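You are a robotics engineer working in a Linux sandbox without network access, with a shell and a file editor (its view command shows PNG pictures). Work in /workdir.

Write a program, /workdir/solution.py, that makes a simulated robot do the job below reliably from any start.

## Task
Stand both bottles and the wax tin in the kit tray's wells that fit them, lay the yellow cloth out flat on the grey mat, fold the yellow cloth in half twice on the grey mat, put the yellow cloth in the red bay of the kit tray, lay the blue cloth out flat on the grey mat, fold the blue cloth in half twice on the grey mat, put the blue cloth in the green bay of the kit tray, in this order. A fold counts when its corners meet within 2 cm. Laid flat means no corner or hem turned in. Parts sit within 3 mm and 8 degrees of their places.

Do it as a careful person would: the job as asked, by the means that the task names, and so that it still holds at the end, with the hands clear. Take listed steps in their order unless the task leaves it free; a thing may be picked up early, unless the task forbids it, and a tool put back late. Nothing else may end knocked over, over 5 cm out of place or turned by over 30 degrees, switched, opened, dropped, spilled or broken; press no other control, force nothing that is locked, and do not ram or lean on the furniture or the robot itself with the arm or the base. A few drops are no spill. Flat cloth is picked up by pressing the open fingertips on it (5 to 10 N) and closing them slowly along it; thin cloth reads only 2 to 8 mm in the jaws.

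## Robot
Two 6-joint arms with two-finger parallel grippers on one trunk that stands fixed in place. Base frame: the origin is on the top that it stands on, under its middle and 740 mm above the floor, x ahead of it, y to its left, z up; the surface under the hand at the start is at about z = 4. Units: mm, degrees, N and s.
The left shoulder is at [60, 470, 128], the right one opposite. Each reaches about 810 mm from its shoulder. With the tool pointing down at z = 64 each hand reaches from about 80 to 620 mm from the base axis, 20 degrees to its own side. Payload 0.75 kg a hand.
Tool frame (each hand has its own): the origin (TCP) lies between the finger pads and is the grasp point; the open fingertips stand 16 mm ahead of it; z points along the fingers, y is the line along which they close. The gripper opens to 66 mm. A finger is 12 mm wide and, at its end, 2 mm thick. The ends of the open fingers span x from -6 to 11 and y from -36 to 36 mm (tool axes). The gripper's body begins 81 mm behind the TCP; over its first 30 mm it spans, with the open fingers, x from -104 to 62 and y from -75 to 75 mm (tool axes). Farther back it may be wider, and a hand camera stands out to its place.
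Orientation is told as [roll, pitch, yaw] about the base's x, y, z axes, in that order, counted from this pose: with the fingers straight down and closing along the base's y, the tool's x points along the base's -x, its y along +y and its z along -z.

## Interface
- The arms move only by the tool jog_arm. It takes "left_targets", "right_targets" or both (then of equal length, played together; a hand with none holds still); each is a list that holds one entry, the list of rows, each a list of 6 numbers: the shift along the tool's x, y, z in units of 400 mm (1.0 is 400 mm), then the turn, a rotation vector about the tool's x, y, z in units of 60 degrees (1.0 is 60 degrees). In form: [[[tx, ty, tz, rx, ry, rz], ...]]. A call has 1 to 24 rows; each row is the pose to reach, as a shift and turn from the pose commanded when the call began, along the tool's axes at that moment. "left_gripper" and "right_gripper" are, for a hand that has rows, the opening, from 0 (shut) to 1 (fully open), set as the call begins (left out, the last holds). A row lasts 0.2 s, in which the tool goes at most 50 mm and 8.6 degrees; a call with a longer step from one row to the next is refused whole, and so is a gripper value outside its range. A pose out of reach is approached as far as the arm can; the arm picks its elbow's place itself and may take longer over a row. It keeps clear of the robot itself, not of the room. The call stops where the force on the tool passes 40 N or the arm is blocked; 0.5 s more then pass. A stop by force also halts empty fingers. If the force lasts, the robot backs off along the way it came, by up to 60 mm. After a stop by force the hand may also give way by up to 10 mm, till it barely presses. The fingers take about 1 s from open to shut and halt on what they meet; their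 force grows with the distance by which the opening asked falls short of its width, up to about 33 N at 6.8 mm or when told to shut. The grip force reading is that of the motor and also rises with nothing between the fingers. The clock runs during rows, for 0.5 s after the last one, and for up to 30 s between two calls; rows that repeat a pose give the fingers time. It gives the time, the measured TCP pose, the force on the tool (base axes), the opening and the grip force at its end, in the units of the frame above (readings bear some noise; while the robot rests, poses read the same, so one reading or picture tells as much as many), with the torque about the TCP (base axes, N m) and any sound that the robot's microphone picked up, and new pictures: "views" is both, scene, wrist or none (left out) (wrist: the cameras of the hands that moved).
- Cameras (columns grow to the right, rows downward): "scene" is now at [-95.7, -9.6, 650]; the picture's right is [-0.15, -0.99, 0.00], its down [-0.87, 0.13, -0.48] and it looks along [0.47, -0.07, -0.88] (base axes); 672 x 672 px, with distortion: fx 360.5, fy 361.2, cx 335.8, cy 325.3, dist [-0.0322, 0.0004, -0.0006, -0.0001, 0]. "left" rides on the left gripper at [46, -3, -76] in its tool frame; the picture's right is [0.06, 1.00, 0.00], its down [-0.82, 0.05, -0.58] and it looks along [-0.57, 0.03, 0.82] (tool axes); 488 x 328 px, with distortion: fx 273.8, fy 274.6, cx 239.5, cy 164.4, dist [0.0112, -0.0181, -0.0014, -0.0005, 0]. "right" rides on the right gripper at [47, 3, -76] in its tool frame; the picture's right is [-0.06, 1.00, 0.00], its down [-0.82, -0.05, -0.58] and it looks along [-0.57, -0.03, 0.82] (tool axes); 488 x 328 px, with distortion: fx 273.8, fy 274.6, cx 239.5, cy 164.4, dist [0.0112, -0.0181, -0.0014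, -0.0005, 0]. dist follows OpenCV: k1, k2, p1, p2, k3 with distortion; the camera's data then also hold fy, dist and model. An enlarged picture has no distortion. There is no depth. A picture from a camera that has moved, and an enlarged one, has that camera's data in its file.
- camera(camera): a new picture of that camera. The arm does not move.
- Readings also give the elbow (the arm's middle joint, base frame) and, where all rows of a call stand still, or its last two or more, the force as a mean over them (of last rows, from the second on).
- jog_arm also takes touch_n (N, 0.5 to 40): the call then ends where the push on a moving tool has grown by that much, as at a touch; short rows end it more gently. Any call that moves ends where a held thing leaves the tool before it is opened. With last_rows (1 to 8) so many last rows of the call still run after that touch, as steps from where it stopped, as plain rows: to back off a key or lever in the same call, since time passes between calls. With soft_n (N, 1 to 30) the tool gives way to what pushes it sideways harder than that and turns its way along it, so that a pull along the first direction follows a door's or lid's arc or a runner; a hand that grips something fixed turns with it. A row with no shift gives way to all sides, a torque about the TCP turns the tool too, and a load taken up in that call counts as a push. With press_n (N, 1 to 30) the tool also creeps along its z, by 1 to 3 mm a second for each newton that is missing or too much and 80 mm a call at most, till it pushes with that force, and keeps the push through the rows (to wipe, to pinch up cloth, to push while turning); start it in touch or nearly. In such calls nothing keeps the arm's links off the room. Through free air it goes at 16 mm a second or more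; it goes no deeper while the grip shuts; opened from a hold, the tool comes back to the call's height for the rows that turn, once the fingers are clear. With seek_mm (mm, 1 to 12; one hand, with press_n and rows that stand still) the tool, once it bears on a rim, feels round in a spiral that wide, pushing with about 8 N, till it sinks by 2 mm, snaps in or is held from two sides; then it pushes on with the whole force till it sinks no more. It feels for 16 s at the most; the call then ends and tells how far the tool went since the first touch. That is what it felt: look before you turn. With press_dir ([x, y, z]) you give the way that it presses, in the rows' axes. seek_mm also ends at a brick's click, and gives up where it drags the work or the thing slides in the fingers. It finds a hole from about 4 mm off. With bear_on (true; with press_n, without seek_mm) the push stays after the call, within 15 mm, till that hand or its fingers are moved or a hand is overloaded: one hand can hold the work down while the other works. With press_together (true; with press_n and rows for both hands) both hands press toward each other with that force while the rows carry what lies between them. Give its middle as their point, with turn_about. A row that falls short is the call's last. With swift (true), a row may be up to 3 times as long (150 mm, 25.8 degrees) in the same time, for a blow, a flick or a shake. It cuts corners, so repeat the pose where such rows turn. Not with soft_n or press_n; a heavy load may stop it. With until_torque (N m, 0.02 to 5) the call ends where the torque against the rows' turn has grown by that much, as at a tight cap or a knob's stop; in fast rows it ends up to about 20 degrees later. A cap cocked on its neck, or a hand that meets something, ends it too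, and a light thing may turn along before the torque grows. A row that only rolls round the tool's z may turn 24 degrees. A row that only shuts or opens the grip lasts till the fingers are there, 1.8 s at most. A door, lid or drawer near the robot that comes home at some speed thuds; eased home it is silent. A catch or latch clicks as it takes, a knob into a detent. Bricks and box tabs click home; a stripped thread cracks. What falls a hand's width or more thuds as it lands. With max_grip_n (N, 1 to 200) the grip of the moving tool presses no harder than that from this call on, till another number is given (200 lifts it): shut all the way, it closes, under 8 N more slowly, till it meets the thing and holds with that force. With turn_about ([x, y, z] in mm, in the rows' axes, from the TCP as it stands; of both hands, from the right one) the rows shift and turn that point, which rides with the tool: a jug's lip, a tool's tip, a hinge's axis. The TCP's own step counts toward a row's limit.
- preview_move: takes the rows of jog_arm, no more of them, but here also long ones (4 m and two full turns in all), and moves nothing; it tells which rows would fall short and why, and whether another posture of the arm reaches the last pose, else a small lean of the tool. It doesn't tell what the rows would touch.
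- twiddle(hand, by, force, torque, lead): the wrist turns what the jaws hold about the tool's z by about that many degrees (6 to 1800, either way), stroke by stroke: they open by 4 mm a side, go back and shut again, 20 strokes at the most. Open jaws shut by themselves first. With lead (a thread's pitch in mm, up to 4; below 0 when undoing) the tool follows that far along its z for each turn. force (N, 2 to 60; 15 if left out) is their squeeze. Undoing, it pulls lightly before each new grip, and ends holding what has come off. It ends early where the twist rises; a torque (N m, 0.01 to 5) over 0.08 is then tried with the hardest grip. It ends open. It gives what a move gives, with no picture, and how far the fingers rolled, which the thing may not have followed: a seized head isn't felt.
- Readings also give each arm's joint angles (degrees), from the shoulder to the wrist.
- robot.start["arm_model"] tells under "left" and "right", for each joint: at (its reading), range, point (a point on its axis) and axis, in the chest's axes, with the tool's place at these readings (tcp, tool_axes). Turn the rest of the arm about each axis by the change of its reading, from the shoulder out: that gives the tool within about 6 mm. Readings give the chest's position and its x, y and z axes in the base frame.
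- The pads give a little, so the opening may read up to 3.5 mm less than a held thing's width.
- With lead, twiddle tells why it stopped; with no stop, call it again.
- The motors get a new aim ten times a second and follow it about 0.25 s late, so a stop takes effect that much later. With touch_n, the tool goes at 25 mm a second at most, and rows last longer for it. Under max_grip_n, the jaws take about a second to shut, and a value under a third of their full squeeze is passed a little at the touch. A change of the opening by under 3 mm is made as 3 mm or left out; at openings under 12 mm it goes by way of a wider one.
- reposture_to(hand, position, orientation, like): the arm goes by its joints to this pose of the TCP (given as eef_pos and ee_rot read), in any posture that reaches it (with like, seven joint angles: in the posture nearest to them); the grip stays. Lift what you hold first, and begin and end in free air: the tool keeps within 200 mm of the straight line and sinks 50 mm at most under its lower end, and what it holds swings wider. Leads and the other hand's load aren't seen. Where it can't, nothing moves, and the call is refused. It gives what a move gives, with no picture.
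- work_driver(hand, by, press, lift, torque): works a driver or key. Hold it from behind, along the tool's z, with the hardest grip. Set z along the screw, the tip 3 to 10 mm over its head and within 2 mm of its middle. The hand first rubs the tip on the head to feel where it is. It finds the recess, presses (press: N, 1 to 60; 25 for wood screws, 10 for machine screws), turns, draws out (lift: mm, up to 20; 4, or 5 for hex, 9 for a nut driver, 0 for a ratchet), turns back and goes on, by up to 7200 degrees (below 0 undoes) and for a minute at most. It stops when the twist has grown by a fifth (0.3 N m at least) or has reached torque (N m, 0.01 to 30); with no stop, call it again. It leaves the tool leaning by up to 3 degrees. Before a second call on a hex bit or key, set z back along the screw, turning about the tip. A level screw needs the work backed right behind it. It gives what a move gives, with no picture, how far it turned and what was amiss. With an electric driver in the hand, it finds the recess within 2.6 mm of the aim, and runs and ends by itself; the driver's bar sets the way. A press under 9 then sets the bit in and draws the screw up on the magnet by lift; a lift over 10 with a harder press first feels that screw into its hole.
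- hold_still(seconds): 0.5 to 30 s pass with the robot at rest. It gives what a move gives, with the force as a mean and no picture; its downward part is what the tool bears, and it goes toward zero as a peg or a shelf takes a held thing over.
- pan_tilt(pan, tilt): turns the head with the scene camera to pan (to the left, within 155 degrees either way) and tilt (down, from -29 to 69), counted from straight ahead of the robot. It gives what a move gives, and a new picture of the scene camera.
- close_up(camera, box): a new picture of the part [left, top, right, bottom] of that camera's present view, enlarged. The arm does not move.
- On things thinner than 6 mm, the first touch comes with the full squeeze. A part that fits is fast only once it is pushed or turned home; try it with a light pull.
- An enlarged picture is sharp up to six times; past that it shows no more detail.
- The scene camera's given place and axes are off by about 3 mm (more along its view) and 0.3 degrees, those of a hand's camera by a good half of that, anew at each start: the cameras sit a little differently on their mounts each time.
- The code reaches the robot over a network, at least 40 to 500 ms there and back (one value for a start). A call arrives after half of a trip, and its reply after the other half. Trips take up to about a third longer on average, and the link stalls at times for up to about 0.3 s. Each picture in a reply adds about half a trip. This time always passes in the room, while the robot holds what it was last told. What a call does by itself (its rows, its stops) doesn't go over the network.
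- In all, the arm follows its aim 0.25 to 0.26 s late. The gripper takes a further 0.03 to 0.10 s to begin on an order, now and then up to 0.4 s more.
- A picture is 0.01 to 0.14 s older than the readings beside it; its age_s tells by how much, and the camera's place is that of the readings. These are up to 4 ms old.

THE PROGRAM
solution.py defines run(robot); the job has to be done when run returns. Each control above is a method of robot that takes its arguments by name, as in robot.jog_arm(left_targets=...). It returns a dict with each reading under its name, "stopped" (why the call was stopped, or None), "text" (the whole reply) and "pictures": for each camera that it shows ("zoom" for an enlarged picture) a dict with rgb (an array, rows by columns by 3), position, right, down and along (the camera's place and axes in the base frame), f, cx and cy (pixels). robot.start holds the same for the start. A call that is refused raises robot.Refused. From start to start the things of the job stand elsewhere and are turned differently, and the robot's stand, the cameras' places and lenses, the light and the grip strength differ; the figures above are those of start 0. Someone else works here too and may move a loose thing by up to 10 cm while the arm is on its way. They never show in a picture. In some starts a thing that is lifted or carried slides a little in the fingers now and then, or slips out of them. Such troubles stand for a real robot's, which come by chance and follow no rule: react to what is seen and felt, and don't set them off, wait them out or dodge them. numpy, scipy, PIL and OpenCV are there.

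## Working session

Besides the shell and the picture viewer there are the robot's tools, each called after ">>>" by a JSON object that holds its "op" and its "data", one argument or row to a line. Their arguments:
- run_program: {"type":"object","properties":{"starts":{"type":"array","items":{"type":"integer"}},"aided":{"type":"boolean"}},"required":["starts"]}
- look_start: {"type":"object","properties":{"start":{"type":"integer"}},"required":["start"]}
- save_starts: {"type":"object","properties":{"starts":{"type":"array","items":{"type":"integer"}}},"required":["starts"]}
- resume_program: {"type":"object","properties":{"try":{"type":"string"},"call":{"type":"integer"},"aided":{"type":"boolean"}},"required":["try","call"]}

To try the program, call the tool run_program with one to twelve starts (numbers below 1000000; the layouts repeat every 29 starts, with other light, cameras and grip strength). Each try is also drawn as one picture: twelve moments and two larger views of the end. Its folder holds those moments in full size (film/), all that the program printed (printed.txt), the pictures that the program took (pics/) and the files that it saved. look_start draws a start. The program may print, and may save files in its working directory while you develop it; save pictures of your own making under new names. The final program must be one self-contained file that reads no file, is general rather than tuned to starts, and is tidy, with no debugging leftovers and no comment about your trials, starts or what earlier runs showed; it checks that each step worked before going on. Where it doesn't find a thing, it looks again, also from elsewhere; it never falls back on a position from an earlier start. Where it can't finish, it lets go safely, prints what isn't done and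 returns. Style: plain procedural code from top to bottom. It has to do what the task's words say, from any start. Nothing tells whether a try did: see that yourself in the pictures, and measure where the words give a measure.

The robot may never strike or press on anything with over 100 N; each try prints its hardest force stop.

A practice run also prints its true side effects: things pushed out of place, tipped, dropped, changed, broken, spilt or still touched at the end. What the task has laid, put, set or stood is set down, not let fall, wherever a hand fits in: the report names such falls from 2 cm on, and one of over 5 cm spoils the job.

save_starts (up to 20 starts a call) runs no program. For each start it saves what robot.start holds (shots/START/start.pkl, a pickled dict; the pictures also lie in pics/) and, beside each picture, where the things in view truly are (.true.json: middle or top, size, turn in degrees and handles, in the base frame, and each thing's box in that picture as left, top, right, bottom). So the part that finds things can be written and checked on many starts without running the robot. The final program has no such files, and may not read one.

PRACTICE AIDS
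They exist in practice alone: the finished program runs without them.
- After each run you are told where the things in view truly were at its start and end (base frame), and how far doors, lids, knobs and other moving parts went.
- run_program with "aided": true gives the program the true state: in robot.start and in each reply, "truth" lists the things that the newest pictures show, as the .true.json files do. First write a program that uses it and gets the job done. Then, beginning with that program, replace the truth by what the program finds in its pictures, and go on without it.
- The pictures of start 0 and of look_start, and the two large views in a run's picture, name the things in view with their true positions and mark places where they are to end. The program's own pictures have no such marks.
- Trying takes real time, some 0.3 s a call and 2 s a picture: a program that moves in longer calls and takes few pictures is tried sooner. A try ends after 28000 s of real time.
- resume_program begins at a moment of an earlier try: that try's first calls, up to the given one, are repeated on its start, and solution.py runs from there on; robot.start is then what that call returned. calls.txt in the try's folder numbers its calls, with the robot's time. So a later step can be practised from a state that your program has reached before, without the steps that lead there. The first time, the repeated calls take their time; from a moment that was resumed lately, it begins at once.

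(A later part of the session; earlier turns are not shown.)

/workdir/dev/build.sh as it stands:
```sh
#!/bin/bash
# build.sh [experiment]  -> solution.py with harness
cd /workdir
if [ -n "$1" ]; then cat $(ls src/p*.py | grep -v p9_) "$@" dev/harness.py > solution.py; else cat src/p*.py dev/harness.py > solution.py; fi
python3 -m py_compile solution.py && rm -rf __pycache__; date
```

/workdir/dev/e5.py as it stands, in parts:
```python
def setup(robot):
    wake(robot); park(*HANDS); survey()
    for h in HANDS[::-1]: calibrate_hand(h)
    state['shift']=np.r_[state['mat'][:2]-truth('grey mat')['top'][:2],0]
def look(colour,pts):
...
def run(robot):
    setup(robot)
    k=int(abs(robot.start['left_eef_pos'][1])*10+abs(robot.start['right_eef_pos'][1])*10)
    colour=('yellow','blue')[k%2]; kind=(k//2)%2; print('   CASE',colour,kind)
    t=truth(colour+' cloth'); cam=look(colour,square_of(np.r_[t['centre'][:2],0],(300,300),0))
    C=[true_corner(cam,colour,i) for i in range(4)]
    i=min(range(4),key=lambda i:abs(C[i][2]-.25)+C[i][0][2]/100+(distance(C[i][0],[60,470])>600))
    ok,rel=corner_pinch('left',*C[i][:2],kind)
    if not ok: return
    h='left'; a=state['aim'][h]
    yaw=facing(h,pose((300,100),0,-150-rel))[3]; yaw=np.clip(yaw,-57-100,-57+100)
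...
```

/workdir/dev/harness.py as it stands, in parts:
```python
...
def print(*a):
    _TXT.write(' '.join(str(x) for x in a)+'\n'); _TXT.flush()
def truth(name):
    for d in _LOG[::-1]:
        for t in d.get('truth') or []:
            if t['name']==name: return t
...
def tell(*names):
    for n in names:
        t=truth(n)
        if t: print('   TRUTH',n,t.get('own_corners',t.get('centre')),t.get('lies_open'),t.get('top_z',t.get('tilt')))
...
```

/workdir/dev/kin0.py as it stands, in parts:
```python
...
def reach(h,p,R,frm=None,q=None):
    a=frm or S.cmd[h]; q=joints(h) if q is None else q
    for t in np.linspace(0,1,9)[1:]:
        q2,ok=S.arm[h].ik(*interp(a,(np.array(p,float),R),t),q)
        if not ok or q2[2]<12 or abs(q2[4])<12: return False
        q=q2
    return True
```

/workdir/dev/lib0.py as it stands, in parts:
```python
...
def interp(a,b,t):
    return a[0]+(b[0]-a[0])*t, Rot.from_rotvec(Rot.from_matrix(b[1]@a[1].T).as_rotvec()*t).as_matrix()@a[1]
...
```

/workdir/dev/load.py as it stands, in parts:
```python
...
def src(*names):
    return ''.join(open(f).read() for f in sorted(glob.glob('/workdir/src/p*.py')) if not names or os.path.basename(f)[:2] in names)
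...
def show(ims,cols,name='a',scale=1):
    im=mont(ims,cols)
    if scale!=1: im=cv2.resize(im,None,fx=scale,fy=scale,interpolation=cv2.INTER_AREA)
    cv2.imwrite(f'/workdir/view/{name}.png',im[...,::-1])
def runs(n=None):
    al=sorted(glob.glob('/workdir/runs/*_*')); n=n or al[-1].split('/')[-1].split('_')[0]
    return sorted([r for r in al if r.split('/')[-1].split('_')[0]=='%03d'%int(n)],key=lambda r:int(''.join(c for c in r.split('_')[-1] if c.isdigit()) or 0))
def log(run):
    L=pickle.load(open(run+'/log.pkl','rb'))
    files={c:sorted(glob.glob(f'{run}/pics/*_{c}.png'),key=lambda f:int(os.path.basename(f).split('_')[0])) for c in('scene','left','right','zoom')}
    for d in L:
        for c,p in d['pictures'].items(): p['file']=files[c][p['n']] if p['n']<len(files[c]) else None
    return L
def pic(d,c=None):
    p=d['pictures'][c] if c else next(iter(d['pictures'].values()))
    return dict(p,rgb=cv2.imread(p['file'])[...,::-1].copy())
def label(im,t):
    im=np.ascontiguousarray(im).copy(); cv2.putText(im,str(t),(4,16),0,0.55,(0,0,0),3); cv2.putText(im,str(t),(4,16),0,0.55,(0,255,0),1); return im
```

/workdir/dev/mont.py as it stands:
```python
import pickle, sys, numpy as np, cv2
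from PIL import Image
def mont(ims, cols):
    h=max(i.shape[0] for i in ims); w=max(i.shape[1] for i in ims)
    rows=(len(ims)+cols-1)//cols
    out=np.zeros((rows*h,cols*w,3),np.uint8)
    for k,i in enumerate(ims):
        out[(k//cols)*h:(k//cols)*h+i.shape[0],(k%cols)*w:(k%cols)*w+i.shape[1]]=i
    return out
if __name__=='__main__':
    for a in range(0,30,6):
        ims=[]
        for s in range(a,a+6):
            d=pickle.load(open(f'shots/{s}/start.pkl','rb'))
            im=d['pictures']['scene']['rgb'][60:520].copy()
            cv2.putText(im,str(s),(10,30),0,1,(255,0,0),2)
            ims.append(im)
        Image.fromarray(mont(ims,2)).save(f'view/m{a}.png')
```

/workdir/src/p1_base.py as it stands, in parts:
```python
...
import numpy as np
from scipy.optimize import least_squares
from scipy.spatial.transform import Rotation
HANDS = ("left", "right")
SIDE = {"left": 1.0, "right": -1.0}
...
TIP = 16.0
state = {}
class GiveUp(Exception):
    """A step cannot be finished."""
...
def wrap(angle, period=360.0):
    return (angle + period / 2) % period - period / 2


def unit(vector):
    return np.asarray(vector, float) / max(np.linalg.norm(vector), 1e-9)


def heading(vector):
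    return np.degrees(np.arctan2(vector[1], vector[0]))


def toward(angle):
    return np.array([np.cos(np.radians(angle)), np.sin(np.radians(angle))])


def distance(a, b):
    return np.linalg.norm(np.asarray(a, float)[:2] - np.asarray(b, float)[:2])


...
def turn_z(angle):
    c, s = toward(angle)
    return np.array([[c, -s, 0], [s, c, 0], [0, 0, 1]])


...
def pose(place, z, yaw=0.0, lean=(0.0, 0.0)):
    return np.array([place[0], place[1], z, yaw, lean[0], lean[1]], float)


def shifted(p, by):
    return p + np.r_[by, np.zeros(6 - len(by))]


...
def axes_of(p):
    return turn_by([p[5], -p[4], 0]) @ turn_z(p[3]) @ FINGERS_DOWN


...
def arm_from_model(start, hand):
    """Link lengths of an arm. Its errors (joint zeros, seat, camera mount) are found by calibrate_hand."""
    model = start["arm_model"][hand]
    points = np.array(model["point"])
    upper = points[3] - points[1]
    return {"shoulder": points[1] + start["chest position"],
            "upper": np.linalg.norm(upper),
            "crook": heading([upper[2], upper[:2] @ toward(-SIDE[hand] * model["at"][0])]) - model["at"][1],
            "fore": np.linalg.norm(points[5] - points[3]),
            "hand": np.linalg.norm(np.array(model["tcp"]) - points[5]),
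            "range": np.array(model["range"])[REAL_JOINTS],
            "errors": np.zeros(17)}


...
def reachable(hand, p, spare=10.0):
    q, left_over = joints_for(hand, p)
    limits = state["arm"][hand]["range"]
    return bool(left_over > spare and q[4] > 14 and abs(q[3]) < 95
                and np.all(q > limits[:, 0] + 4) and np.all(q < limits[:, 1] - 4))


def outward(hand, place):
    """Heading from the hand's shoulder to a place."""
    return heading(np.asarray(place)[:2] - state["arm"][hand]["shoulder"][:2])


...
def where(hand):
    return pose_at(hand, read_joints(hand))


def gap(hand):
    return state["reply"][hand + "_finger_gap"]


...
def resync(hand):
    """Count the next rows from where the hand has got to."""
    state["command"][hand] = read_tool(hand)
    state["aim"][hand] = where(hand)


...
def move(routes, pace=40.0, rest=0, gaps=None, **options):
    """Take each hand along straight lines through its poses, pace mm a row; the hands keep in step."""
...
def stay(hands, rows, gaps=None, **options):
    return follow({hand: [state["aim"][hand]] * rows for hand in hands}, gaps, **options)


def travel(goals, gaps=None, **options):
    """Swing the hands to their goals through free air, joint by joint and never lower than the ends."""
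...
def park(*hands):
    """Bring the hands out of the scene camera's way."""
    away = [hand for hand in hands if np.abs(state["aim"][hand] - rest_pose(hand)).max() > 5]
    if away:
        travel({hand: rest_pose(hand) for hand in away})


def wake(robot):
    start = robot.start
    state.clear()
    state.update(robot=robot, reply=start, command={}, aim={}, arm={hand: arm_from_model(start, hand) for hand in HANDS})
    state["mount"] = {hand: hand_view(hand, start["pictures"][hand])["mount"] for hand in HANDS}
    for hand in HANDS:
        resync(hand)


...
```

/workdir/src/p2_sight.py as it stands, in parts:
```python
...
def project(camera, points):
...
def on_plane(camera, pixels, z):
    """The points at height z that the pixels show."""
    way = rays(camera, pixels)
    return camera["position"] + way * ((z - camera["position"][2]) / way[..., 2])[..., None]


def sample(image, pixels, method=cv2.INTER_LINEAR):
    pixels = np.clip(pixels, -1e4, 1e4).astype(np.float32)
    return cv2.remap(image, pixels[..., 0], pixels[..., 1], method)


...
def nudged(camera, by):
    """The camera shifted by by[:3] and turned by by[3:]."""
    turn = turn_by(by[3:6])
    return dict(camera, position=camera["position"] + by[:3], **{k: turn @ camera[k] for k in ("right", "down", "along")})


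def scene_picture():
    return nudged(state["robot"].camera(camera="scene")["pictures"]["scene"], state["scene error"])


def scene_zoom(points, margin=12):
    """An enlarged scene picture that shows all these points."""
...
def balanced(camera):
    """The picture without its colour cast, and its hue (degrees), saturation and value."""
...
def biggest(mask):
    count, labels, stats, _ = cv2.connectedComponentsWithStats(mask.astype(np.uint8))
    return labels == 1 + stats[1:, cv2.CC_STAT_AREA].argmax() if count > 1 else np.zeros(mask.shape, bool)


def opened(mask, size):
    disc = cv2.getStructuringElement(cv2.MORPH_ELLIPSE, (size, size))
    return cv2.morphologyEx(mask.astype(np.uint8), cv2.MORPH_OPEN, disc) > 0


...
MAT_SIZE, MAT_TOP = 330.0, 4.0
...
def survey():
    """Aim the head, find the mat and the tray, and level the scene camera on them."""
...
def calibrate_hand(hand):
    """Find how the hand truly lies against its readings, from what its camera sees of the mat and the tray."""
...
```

View /workdir/view/a.png

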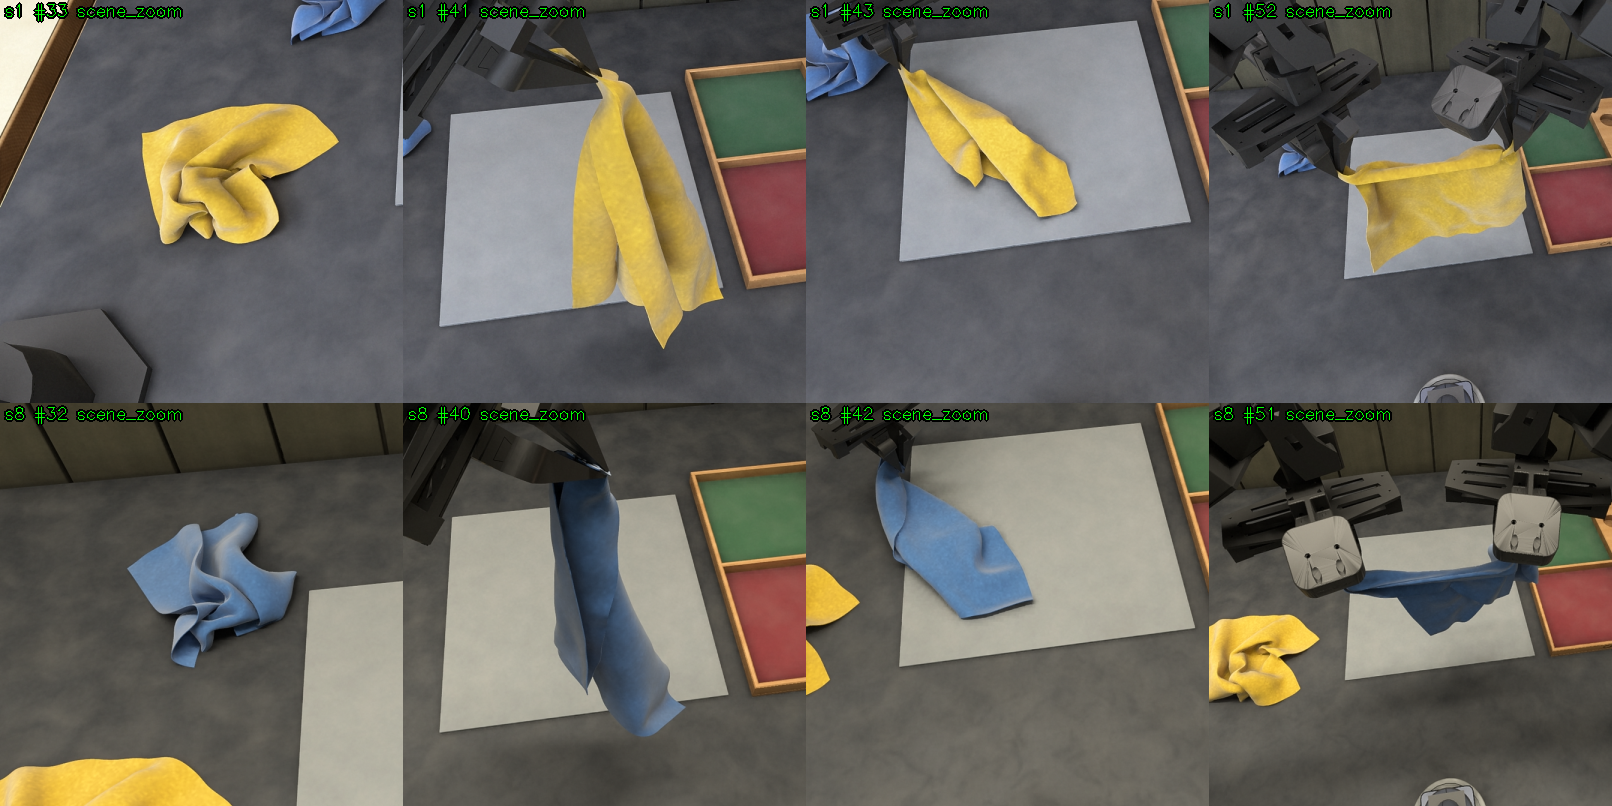

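```bash
cd /workdir; cat > dev/t8.py <<'E'
import sys; sys.path.insert(0,'/workdir/dev')
from load import *
import json
for col in('yellow','blue'):
    D=[]
    for s in range(29):
        st=pickle.load(open(f'shots/{s}/start.pkl','rb'))
        f=glob.glob(f'shots/{s}/**/*scene*.true.json',recursive=True)[0]
        T=json.load(open(f)); T=T if isinstance(T,list) else T.get('things',T)
        for t in T:
            if t['name']==col+' cloth':
                c=np.array(t['own_corners']); D.append([np.linalg.norm(c[i]-c[j]) for i,j in((0,1),(1,2),(2,3),(3,0),(0,2),(1,3))]); last=t
    print(col,np.max(D,0),np.sort(np.array(D)[:,:4].max(1))); print(last)
L=log(runs(10)[0]); print([t for t in L[52]['truth'] if 'cloth' in t['name']])
E
python3 dev/t8.py; cat runs/010_start1/printed.txt | head; ls runs/010_start1
```

```text
yellow [117.18 178.69 230.8  155.93 160.95 247.58] [165.31 171.34 175.04 177.29 178.53 185.42 188.3  194.02 195.12 195.89 196.19 198.48 201.44 203.32 204.88 207.76 208.89 210.02 212.2  212.78 215.95 217.96 220.27 224.   225.47 225.87 228.12 228.92
 230.8 ]
{'name': 'yellow cloth', 'centre': [313.0, 317.0, 15.0], 'corners': [[418.0, 384.0, 15.0], [275.0, 386.0, 1.0], [228.0, 280.0, 4.0], [334.0, 211.0, 9.0]], 'top_z': 50.0, 'own_corners': [[288.0, 341.0, 1.0], [257.0, 246.0, 23.0], [313.0, 242.0, 3.0], [404.0, 380.0, 1.0]], 'lies_open': 0.4, 'box': [150, 360, 230, 433]}
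blue [ 93.81 149.56 181.47 176.14 219.32 141.32] [113.15 115.52 117.   122.68 126.27 128.56 130.36 132.7  134.85 151.43 153.01 154.55 154.65 154.93 154.94 158.27 161.24 161.81 161.99 162.83 164.01 164.58 166.36 166.96 167.57 172.93 175.32 176.14
 181.47]
{'name': 'blue cloth', 'centre': [543.0, 263.0, 15.0], 'corners': [[660.0, 285.0, 1.0], [550.0, 374.0, 1.0], [447.0, 252.0, 8.0], [560.0, 182.0, 8.0]], 'top_z': 47.0, 'own_corners': [[450.0, 244.0, 1.0], [525.0, 243.0, 1.0], [660.0, 285.0, 1.0], [550.0, 374.0, 1.0]], 'lies_open': 0.32, 'box': [183, 295, 249, 350]}
[{'name': 'yellow cloth', 'centre': [216.0, -17.0, 243.0], 'corners': [[237.0, -139.0, 148.0], [221.0, 115.0, 311.0], [170.0, 82.0, 134.0], [226.0, -143.0, 169.0]], 'top_z': 334.0, 'own_corners': [[237.0, -139.0, 148.0], [170.0, 82.0, 134.0], [221.0, 115.0, 311.0], [227.0, -118.0, 333.0]], 'lies_open': 0.17}, {'name': 'blue cloth', 'centre': [554.0, 245.0, 14.0], 'corners': [[641.0, 182.0, 12.0], [645.0, 319.0, 1.0], [470.0, 299.0, 1.0], [498.0, 203.0, 10.0]], 'top_z': 47.0, 'own_corners': [[470.0, 299.0, 1.0], [526.0, 255.0, 1.0], [649.0, 195.0, 1.0], [645.0, 319.0, 1.0]], 'lies_open': 0.3}]
calls.txt
film
film.png
log.pkl
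log.txt
pics
printed.txt
solution.py
```

```bash
cd /workdir; cat > src/p4_cloth.py <<'E'


# ---------------------------------------------------------------- seeing cloth

CLOTH_SIZE = {"yellow": 235.0, "blue": 235.0}


def cloth_mask(camera, colour):
    _, hue, saturation, value = balanced(camera)
    if colour == "yellow":
        mask = (hue > 36) & (hue < 66) & (saturation > 0.3) & (value > 0.15)
    else:
        mask = (hue > 195) & (hue < 240) & (saturation > 0.3) & (value > 0.12)
    return biggest(opened(mask, 3))


def cloth_shape(camera, colour, z):
    """The cloth's outline at height z (anticlockwise, a point each mm), its area and its tips; None if unseen."""
    mask = cloth_mask(camera, colour)
    if mask.sum() < 300:
        return None
    contour = max(cv2.findContours(mask.astype(np.uint8), cv2.RETR_EXTERNAL, cv2.CHAIN_APPROX_NONE)[0], key=len)
    ring = on_plane(camera, gaussian_filter1d(contour[:, 0].astype(float), 1.2, axis=0, mode="wrap"), z)[:, :2]
    area = cv2.contourArea(ring.astype(np.float32), True)
    ring = ring[::1 if area > 0 else -1]
    ring = np.vstack([ring, ring[:1]])
    walked = np.r_[0, np.cumsum(np.linalg.norm(np.diff(ring, axis=0), axis=1))]
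    outline = np.stack([np.interp(np.arange(walked[-1]), walked, ring[:, k]) for k in (0, 1)], 1)
    light = cv2.GaussianBlur(camera["rgb"].astype(np.float32).mean(2), (0, 0), 1.5)
    shape = {"outline": outline, "area": abs(area), "middle": on_plane(camera, np.argwhere(mask)[::7, ::-1], z).mean(0)[:2]}
    shape["tips"] = find_tips(outline, lambda points: sample(light, project(camera, np.insert(points, 2, z, -1))))
    return shape


def fit_line(points):
    """A point on the best line through the points, its way from the first to the last, and the scatter."""
    middle = points.mean(0)
    _, spread, axes = np.linalg.svd(points - middle, full_matrices=False)
    return middle, axes[0] * np.sign(axes[0] @ (points[-1] - points[0])), spread[1] / np.sqrt(len(points))


def cross(a, b):
    return a[..., 0] * b[..., 1] - a[..., 1] * b[..., 0]


def crossing(first, second):
    return first[0] + first[1] * cross(second[0] - first[0], second[1]) / (cross(first[1], second[1]) + 1e-9)


def find_tips(outline, light_at):
    """The pointed places of an outline. Each is rated by how much it looks like a corner of one flat layer."""
    ahead, behind = np.roll(outline, -16, 0) - outline, np.roll(outline, 16, 0) - outline
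    angles = np.degrees(np.arctan2(cross(ahead, behind), (ahead * behind).sum(1))) % 360
    tips = []
    for index in np.flatnonzero((angles == minimum_filter1d(angles, 25, mode="wrap")) & (angles < 140)):
        sides = [fit_line(outline.take(index + way * np.arange(5, 28), 0, mode="wrap")) for way in (1, -1)]
        place, angle = outline[index], (heading(sides[1][1]) - heading(sides[0][1])) % 360
        blunt = distance(crossing(*sides), place)
        spokes = toward(heading(sides[0][1]) + angle * np.linspace(0.18, 0.82, 9)).T
        light = light_at(place + np.arange(9, 34, 2)[:, None, None] * spokes)
        uneven = np.std(light) / np.mean(light)
        flaws = [(angle - 90) / 16, max(blunt - 1.2, 0) / 1.6, (sides[0][2] + sides[1][2]) / 1.2, uneven / 0.05]
        tips.append({"place": place, "index": index, "angle": angle, "sides": [side[1] for side in sides], "flaws": flaws,
                     "inward": toward(heading(sides[0][1]) + angle / 2), "clean": 1 / (1 + np.sum(np.square(flaws)) / 2)})
    return tips
E
sed -i 's/^from scipy.optimize import least_squares/from scipy.ndimage import gaussian_filter1d, minimum_filter1d\nfrom scipy.optimize import least_squares/' src/p1_base.py
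cat > dev/tips.py <<'E'
import sys; sys.path.insert(0,'/workdir/dev')
from load import *
exec(src())
def cam_of(d):
    st=pickle.loads(d['state']); return nudged(pic(d),st['scene error']),st
def true_of(L,i,name):
    for d in L[i::-1]:
        for t in d.get('truth') or []:
            if t['name']==name: return t
def draw(cam,sh,t,shift,z=3):
    im=cam['rgb'].copy()
    px=lambda p:tuple(int(v) for v in project(cam,np.r_[p[:2],z if len(p)<3 else p[2]]))
    if t:
        for k,c in enumerate(t['own_corners']): cv2.circle(im,px(np.array(c)+shift),5,(255,0,255),-1)
    if sh:
        for tp in sh['tips']:
            cv2.line(im,px(tp['place']),px(tp['place']-12*tp['inward']),(255,0,0),2); q=px(tp['place']-22*tp['inward'])
            cv2.putText(im,'%d'%(100*tp['clean']),(q[0]-12,q[1]+8),0,0.8,(0,0,0),4);cv2.putText(im,'%d'%(100*tp['clean']),(q[0]-12,q[1]+8),0,0.8,(255,255,255),2)
    return im
if __name__=='__main__':
    ims=[]
    for n in (9,10):
      for r in runs(n):
        L=log(r)
        zs=[i for i,d in enumerate(L) if 'zoom' in d['pictures']][2:]
        for i in zs[:1]+zs[-1:]:
            cam,st=cam_of(L[i]); shift=np.r_[st['mat'][:2]-true_of(L,i,'grey mat')['top'][:2],0]
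            col=max(('yellow','blue'),key=lambda c:cloth_mask(cam,c).sum())
            sh=cloth_shape(cam,col,3); ims.append(label(draw(cam,sh,true_of(L,i,col+' cloth'),shift),f'{r[-8:]} {i} {sh["area"]:.0f}'))
    show(ims[:15],5,scale=0.5)
    print(np.array(L[0]['arm_model']['left']['range']))
E
python3 dev/tips.py
```

```text
[[-175.  175.]
 [-104.   70.]
 [   0.    0.]
 [   2.  178.]
 [-175.  175.]
 [-105.  126.]
 [-175.  175.]]
```

View /workdir/view/a.png

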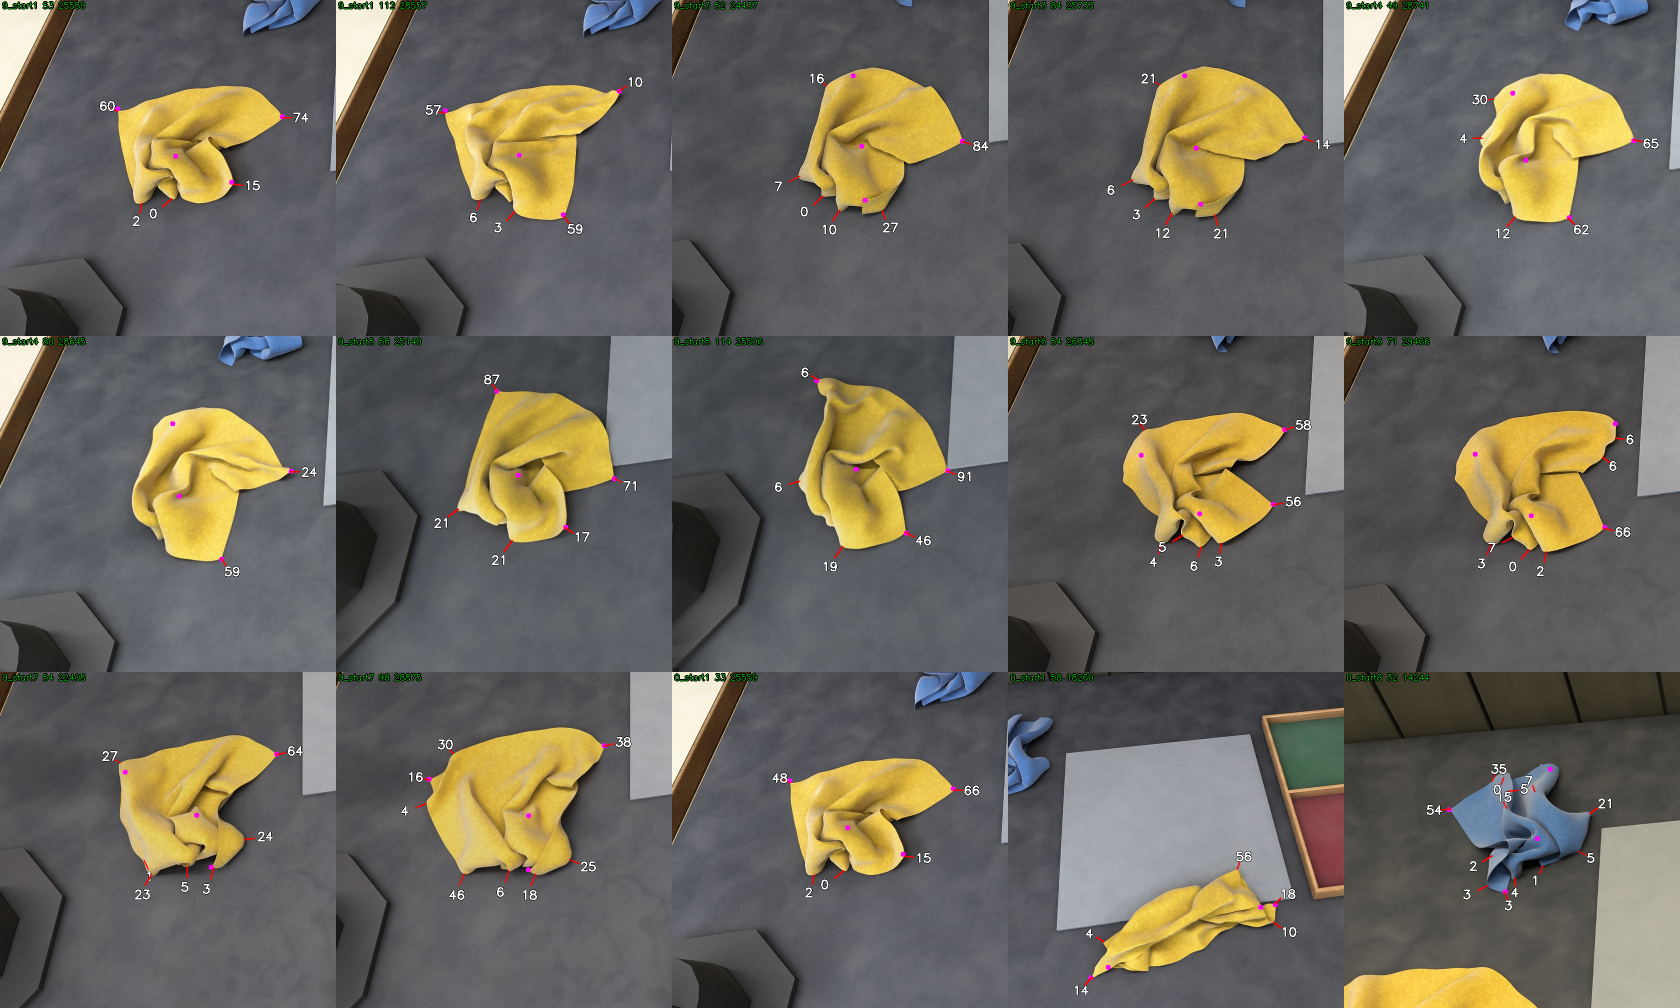

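```bash
cd /workdir; python3 - <<'E'
s=open('src/p4_cloth.py').read()
s=s.replace('(hue > 195) & (hue < 240) & (saturation > 0.3) & (value > 0.12)','(hue > 195) & (hue < 240) & (saturation > 0.22) & (value > 0.12)')
s=s.replace('{"yellow": 235.0, "blue": 235.0}','{"yellow": 240.0, "blue": 220.0}')
s+='''

def see_cloth(colour):
    """The shape of a cloth that lies on the table, from an enlarged picture."""
    park(*HANDS)
    for _ in range(3):
        rough = cloth_shape(scene_picture(), colour, MAT_TOP)
        if rough:
            shape = cloth_shape(scene_zoom(np.insert(rough["outline"], 2, MAT_TOP, 1)), colour, surface(rough["middle"]) + 1.5)
            if shape:
                return shape
    raise GiveUp(f"the {colour} cloth was not found")
'''
open('src/p4_cloth.py','w').write(s)
E
cat > src/p5_hold.py <<'E'


# ---------------------------------------------------------------- holding cloth

HAND_BOXES = np.array([[[-20, -36, -45], [15, 36, 16]], [[-45, -62, -81], [68, 62, -45]],
                       [[-104, -75, -135], [68, 75, -81]], [[-50, -50, -240], [50, 50, -135]]], float)
HAND_POINTS = np.vstack([np.stack(np.meshgrid(*np.linspace(*box, 4).T), -1).reshape(-1, 3) for box in HAND_BOXES])
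OPTION = {"depth": 26, "outside": 8, "release": 0}


def clearance(poses):
    """Room between the two grippers."""
    room = []
    for a, b in ((poses["left"], poses["right"]), (poses["right"], poses["left"])):
        points = ((HAND_POINTS @ axes_of(a).T + a[:3] - b[:3]) @ axes_of(b))[:, None]
        outside = np.maximum(np.maximum(HAND_BOXES[:, 0] - points, points - HAND_BOXES[:, 1]), 0)
        room.append(np.linalg.norm(outside, axis=2).min())
    return min(room)


def surface(place):
    """Height of the top under a place: the mat or the table."""
    mat = state["mat"]
    local = turn_z(-mat[2])[:2, :2] @ (np.asarray(place)[:2] - mat[:2])
    return MAT_TOP if np.abs(local).max() < MAT_SIZE / 2 else 0.0


def tip_pose(point, yaw, lean=(0.0, 0.0)):
    """The pose whose fingertips are at point."""
    p = pose(point, point[2], yaw, lean)
    return shifted(p, -TIP * axes_of(p)[:, 2])


def tip_of(p):
    return p[:3] + TIP * axes_of(p)[:, 2]


def holding_pose(hand, point, yaw, least=0):
    """Fingertips at point, leaning away from the shoulder no more than the reach asks."""
    out = outward(hand, point)
    for lean in range(least, 76, 3):
        p = tip_pose(point, np.clip(yaw, out - 160, out + 160), lean * toward(out))
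        if reachable(hand, p, 14):
            break
    return p


def holding_poses(points, yaws):
    """Poses for both hands, leaning apart as far as they need."""
    for least in range(0, 46, 5):
        poses = {hand: holding_pose(hand, points[hand], yaws[hand], least) for hand in HANDS}
        if clearance(poses) > 20:
            break
    return poses


def pinch_pose(hand, place, yaw, least=0):
    """Both fingertips level on the top at place, or None if that is out of reach."""
    out = outward(hand, place)
    yaw = out + wrap(yaw - out)
    way = toward(yaw) * np.sign(toward(yaw) @ toward(out))
    for lean in range(least, 41, 4):
        p = tip_pose(np.r_[place[:2], surface(place) + 6 * np.sin(np.radians(lean))], yaw, lean * way)
        if reachable(hand, p, 14) and reachable(hand, shifted(p, [0, 0, 70]), 4):
            return p
    return None


def press(hands, rows, gaps=None, force=5, **options):
    stay(hands, rows, gaps, press_n=force, **options)


def touch_down(poses, **options):
    """Bring the fingertips down from just above their poses until they press on the top."""
    for hand in poses:
        resync(hand)
    move({hand: shifted(p, [0, 0, -2]) for hand, p in poses.items()}, pace=8)
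    press(poses, 3, **options)


def pinch(poses, width):
    """Press the open fingertips on the cloth and close them along it. True if each hand then holds cloth."""
    travel({hand: shifted(p, [0, 0, 70]) for hand, p in poses.items()}, dict.fromkeys(poses, width))
    for hand in poses:
        resync(hand)
    move({hand: shifted(p, [0, 0, 14]) for hand, p in poses.items()}, pace=25)
    touch_down(poses, views="wrist")
    press(poses, 2, dict.fromkeys(poses, 0), views="wrist")
    move({hand: shifted(state["aim"][hand], [0, 0, 40]) for hand in poses}, pace=12, views="wrist")
    return holds(poses)


def holds(hands):
    return all(gap(hand) > 0.25 for hand in hands)


def rise(hands, by=80):
    move({hand: shifted(state["aim"][hand], [0, 0, by]) for hand in hands}, pace=20)


def let_go(hands):
    """Lower the hands to the top, open them and draw them up."""
    move({hand: holding_pose(hand, np.r_[tip_of(state["aim"][hand])[:2], 12], state["aim"][hand][3]) for hand in hands}, pace=20)
    stay(hands, 3, dict.fromkeys(hands, 30))
    rise(hands)


def set_down(poses, outwards):
    """Put what the hands hold on the top at their poses, and open them so that the pinched cloth lies out."""
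    width = OPTION["depth"] + OPTION["outside"]
    if OPTION["release"] == 0:
        move({hand: shifted(p, [0, 0, 1]) for hand, p in poses.items()}, pace=8, views="wrist")
        stay(poses, 3, dict.fromkeys(poses, width + 10), views="wrist")
    elif OPTION["release"] == 1:
        touch_down(poses, views="wrist", force=3)
        stay(poses, 3, dict.fromkeys(poses, width + 10), views="wrist")
    else:
        move({hand: shifted(p, [0, 0, -1]) for hand, p in poses.items()}, pace=8, views="wrist")
        move({hand: shifted(state["aim"][hand], 20 * outwards[hand]) for hand in poses}, pace=6, gaps=dict.fromkeys(poses, width + 10), views="wrist")
    rise(poses)


def pull_taut():
    """Draw the hands apart until the cloth between them is taut. Returns how far apart the fingertips then are."""
    for hand in ("left", "right", "left"):
        before = where(hand)
        apart = axes_of(state["aim"][hand]).T @ [0, SIDE[hand], 0]
        stay([hand], 14, press_n=2, press_dir=apart.round(4).tolist())
        if distance(before, where(hand)) < 25:
            break
    return distance(*[tip_of(where(hand)) for hand in HANDS])
E
cat > src/p6_spread.py <<'E'


# ---------------------------------------------------------------- spreading a cloth

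def corner_pinches(hand, tip):
    """The ways in which a hand can pinch a tip of the cloth, as (cost, pose), best first."""
    place = tip["place"] + tip["inward"] * (OPTION["depth"] - OPTION["outside"]) / 2
    ways = []
    for skew in (0, 25, -25, 50, -50):
        for yaw in heading(tip["inward"]) + skew + np.array([90, -90]):
            for least in (0, 24):
                p = pinch_pose(hand, place, yaw, least)
                if p is not None:
                    ways.append((abs(skew) / 25 + np.linalg.norm(p[4:]) / 30 + abs(p[3] - outward(hand, place)) / 200, p))
    return sorted(ways, key=lambda way: way[0])


def pair_pinch(tips):
    """Poses at which the two hands can pinch their tips together and then turn them to lie along y; or None."""
    turn = wrap(90 - heading(tips["left"]["place"] - tips["right"]["place"]))
    ways = {hand: [(cost, p) for cost, p in corner_pinches(hand, tips[hand])
                   if abs(p[3] + turn - outward(hand, state["mat"][:2] + [0, 110 * SIDE[hand]])) < 135] for hand in HANDS}
    for _, left, right in sorted(((a[0] + b[0], a[1], b[1]) for a in ways["left"] for b in ways["right"]), key=lambda way: way[0]):
        if clearance({"left": left, "right": right}) > 12:
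            return {"left": left, "right": right}
    return None


def pair_merit(a, b, size):
    """How likely two tips are neighbouring corners of the cloth."""
    far, way = distance(a["place"], b["place"]), unit(b["place"] - a["place"])
    facing_each_other = min(max(side @ way for side in a["sides"]), max(-side @ way for side in b["sides"]))
    merit = a["clean"] * b["clean"] * (0.5 + 0.5 * np.clip((facing_each_other - 0.7) / 0.25, 0, 1))
    return merit * (0.2 if far > 1.08 * size else min(1, far / size + 0.2))


def best_pair(shape, size):
    """The best two tips that the hands can take together: (tips, poses, merit), or None."""
    pairs = [(pair_merit(a, b, size), a, b) for a in shape["tips"] for b in shape["tips"]
             if a["place"][1] - b["place"][1] > -0.25 * distance(a["place"], b["place"]) and distance(a["place"], b["place"]) > 90]
    for merit, a, b in sorted(pairs, key=lambda pair: (-round(pair[0], 4), pair[2]["place"][1]))[:8]:
        tips = {"left": a, "right": b}
        poses = pair_pinch(tips)
        if poses:
            return tips, poses, merit
    return None


def hang_and_trail(shape, size):
    """Lift the cloth by one tip so that it falls open, and draw it out across the mat."""
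    options = [(tip["clean"] / (1 + cost / 4), hand, tip, p) for tip in shape["tips"] for hand in HANDS
               for cost, p in corner_pinches(hand, tip)[:1]]
    if not options:
        raise GiveUp("the cloth is out of reach")
    _, hand, tip, p = max(options, key=lambda option: option[0])
    if not pinch({hand: p}, OPTION["depth"] + OPTION["outside"]):
        let_go([hand])
        return []
    side, mat = SIDE[hand], state["mat"]
    tail, head = (np.array([210, -110]), np.array([350, 230])) if hand == "left" else (np.array([230, 200]), mat[:2] + [60, -130])
    yaw = outward(hand, head) + wrap(p[3] + heading(tail - head) - heading(tip["inward"]) - outward(hand, head))
    yaw = np.clip(yaw, outward(hand, head) - 110, outward(hand, head) + 110)
    long = 1.42 * size
    move({hand: [holding_pose(hand, [*(0.8 * p[:2] + 0.2 * tail), long], (p[3] + yaw) / 2),
                 holding_pose(hand, [*tail, long + 20], yaw)]}, pace=30, rest=3)
    move({hand: [holding_pose(hand, [*(tail + share * (head - tail)), z], yaw)
                 for share, z in ((0.2, long - 70), (0.75, 70), (1, 25))]}, pace=25)
    let_go([hand])
    return [(head + 10 * unit(head - tail), tip["clean"])]


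def stretch_and_lay(shape, tips, poses, size):
    """Lift the cloth by two tips, stretch it between the hands and draw it down on the mat."""
    if not pinch(poses, OPTION["depth"] + OPTION["outside"]):
        let_go(HANDS)
        return []
    mat = state["mat"]
    ends = {hand: tip_of(poses[hand])[:2] for hand in HANDS}
    between, across = (ends["left"] + ends["right"]) / 2, ends["left"] - ends["right"]
    turn, span = wrap(90 - heading(across)), np.linalg.norm(across)
    way = -np.sign(cross(shape["middle"] - between, across))

    def both(middle, z, apart, share=1.0):
        half = apart / 2 * toward(90 - (1 - share) * turn)
        return holding_poses({hand: np.r_[middle + SIDE[hand] * half, z] for hand in HANDS},
                             {hand: poses[hand][3] + share * turn for hand in HANDS})

    def through(*steps, **options):
        return move({hand: [step[hand] for step in steps] for hand in HANDS}, **options)

    over, high = np.array([np.clip(mat[0], 300, 360), mat[1]]), size + 30
    through(*[both(between + share * (over - between), z, span - 8, share)
              for share, z in ((0, 110), (0.25, 190), (0.5, high - 20), (0.75, high), (1, high))], pace=30)
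    span = pull_taut() - 6
    start, end = mat[0] - way * 150, mat[0] + way * 125
    print("   SPAN", span, "way", way)
    through(both([start - way * 15, mat[1]], high, span), pace=25, rest=3)
    scene_zoom([[start, mat[1] + y, z] for y in (-150, 150) for z in (0, high)])
    through(*[both([start + share * (end - start), mat[1]], z, span)
              for share, z in ((0.05, size - 25), (0.25, size - 60), (0.8, 50), (1, 22))], pace=20)
    places = {hand: np.array([end, mat[1] + SIDE[hand] * span / 2]) for hand in HANDS}
    downs = {hand: pinch_pose(hand, places[hand], poses[hand][3] + turn) for hand in HANDS}
    outwards = {hand: -toward(heading(tips[hand]["inward"]) + turn) for hand in HANDS}
    if any(p is None for p in downs.values()) or clearance(downs) < 10:
        let_go(HANDS)
    else:
        move({hand: shifted(p, [0, 0, 12]) for hand, p in downs.items()}, pace=15)
        set_down(downs, outwards)
    return [(places[hand] + 15 * outwards[hand], tips[hand]["clean"]) for hand in HANDS]


def spread(colour, rounds=5):
    size, known = CLOTH_SIZE[colour], []
    for _ in range(rounds):
        shape = see_cloth(colour)
        tell(colour + " cloth")
        for tip in shape["tips"]:
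            tip["clean"] = max([tip["clean"]] + [0.7 * clean for place, clean in known if distance(place, tip["place"]) < 30])
        pair = best_pair(shape, size)
        print("   SHAPE", round(shape["area"] / size ** 2, 2), [(t["place"].round().tolist(), round(t["clean"], 2)) for t in shape["tips"] if t["clean"] > 0.15],
              pair and ([t["place"].round().tolist() for t in pair[0].values()], round(pair[2], 3)))
        if pair and (known or pair[2] > 0.15):
            known = stretch_and_lay(shape, pair[0], pair[1], size)
        else:
            known = hang_and_trail(shape, size)
    see_cloth(colour)
    tell(colour + " cloth")
E
cat > dev/e6.py <<'E'
def setup(robot):
    wake(robot); park(*HANDS); survey()
    for h in HANDS[::-1]: calibrate_hand(h)
    state['shift']=np.r_[state['mat'][:2]-truth('grey mat')['top'][:2],0]
def which(robot):
    key=[round(v,1) for v in robot.start['left_eef_pos']]
    return KEYS.index(key) if key in KEYS else 0
def run(robot):
    setup(robot); k=which(robot)
    OPTION.update(depth=(26,18)[k//3%2],release=k%3); print('   CASE',k,OPTION)
    spread('yellow',4)
E
python3 - <<'E'
import pickle
K=[[round(float(v),1) for v in pickle.load(open(f'/workdir/shots/{s}/start.pkl','rb'))['left_eef_pos']] for s in range(40)]
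open('/workdir/dev/keys.py','w').write('KEYS='+repr(K)+'\n'); print(K[1],K[30],K[8])
import sys; sys.path.insert(0,'/workdir/dev')
from load import *
for r in runs(10): print(log(r)[0]['left_eef_pos'])
E
dev/build.sh dev/keys.py dev/e6.py
```

```text
[346.4, 64.4, 211.3] [341.3, 89.1, 211.9] [276.6, 81.3, 274.7]
[346.4, 64.4, 211.3]
[276.6, 81.3, 274.7]
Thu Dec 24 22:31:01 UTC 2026
```

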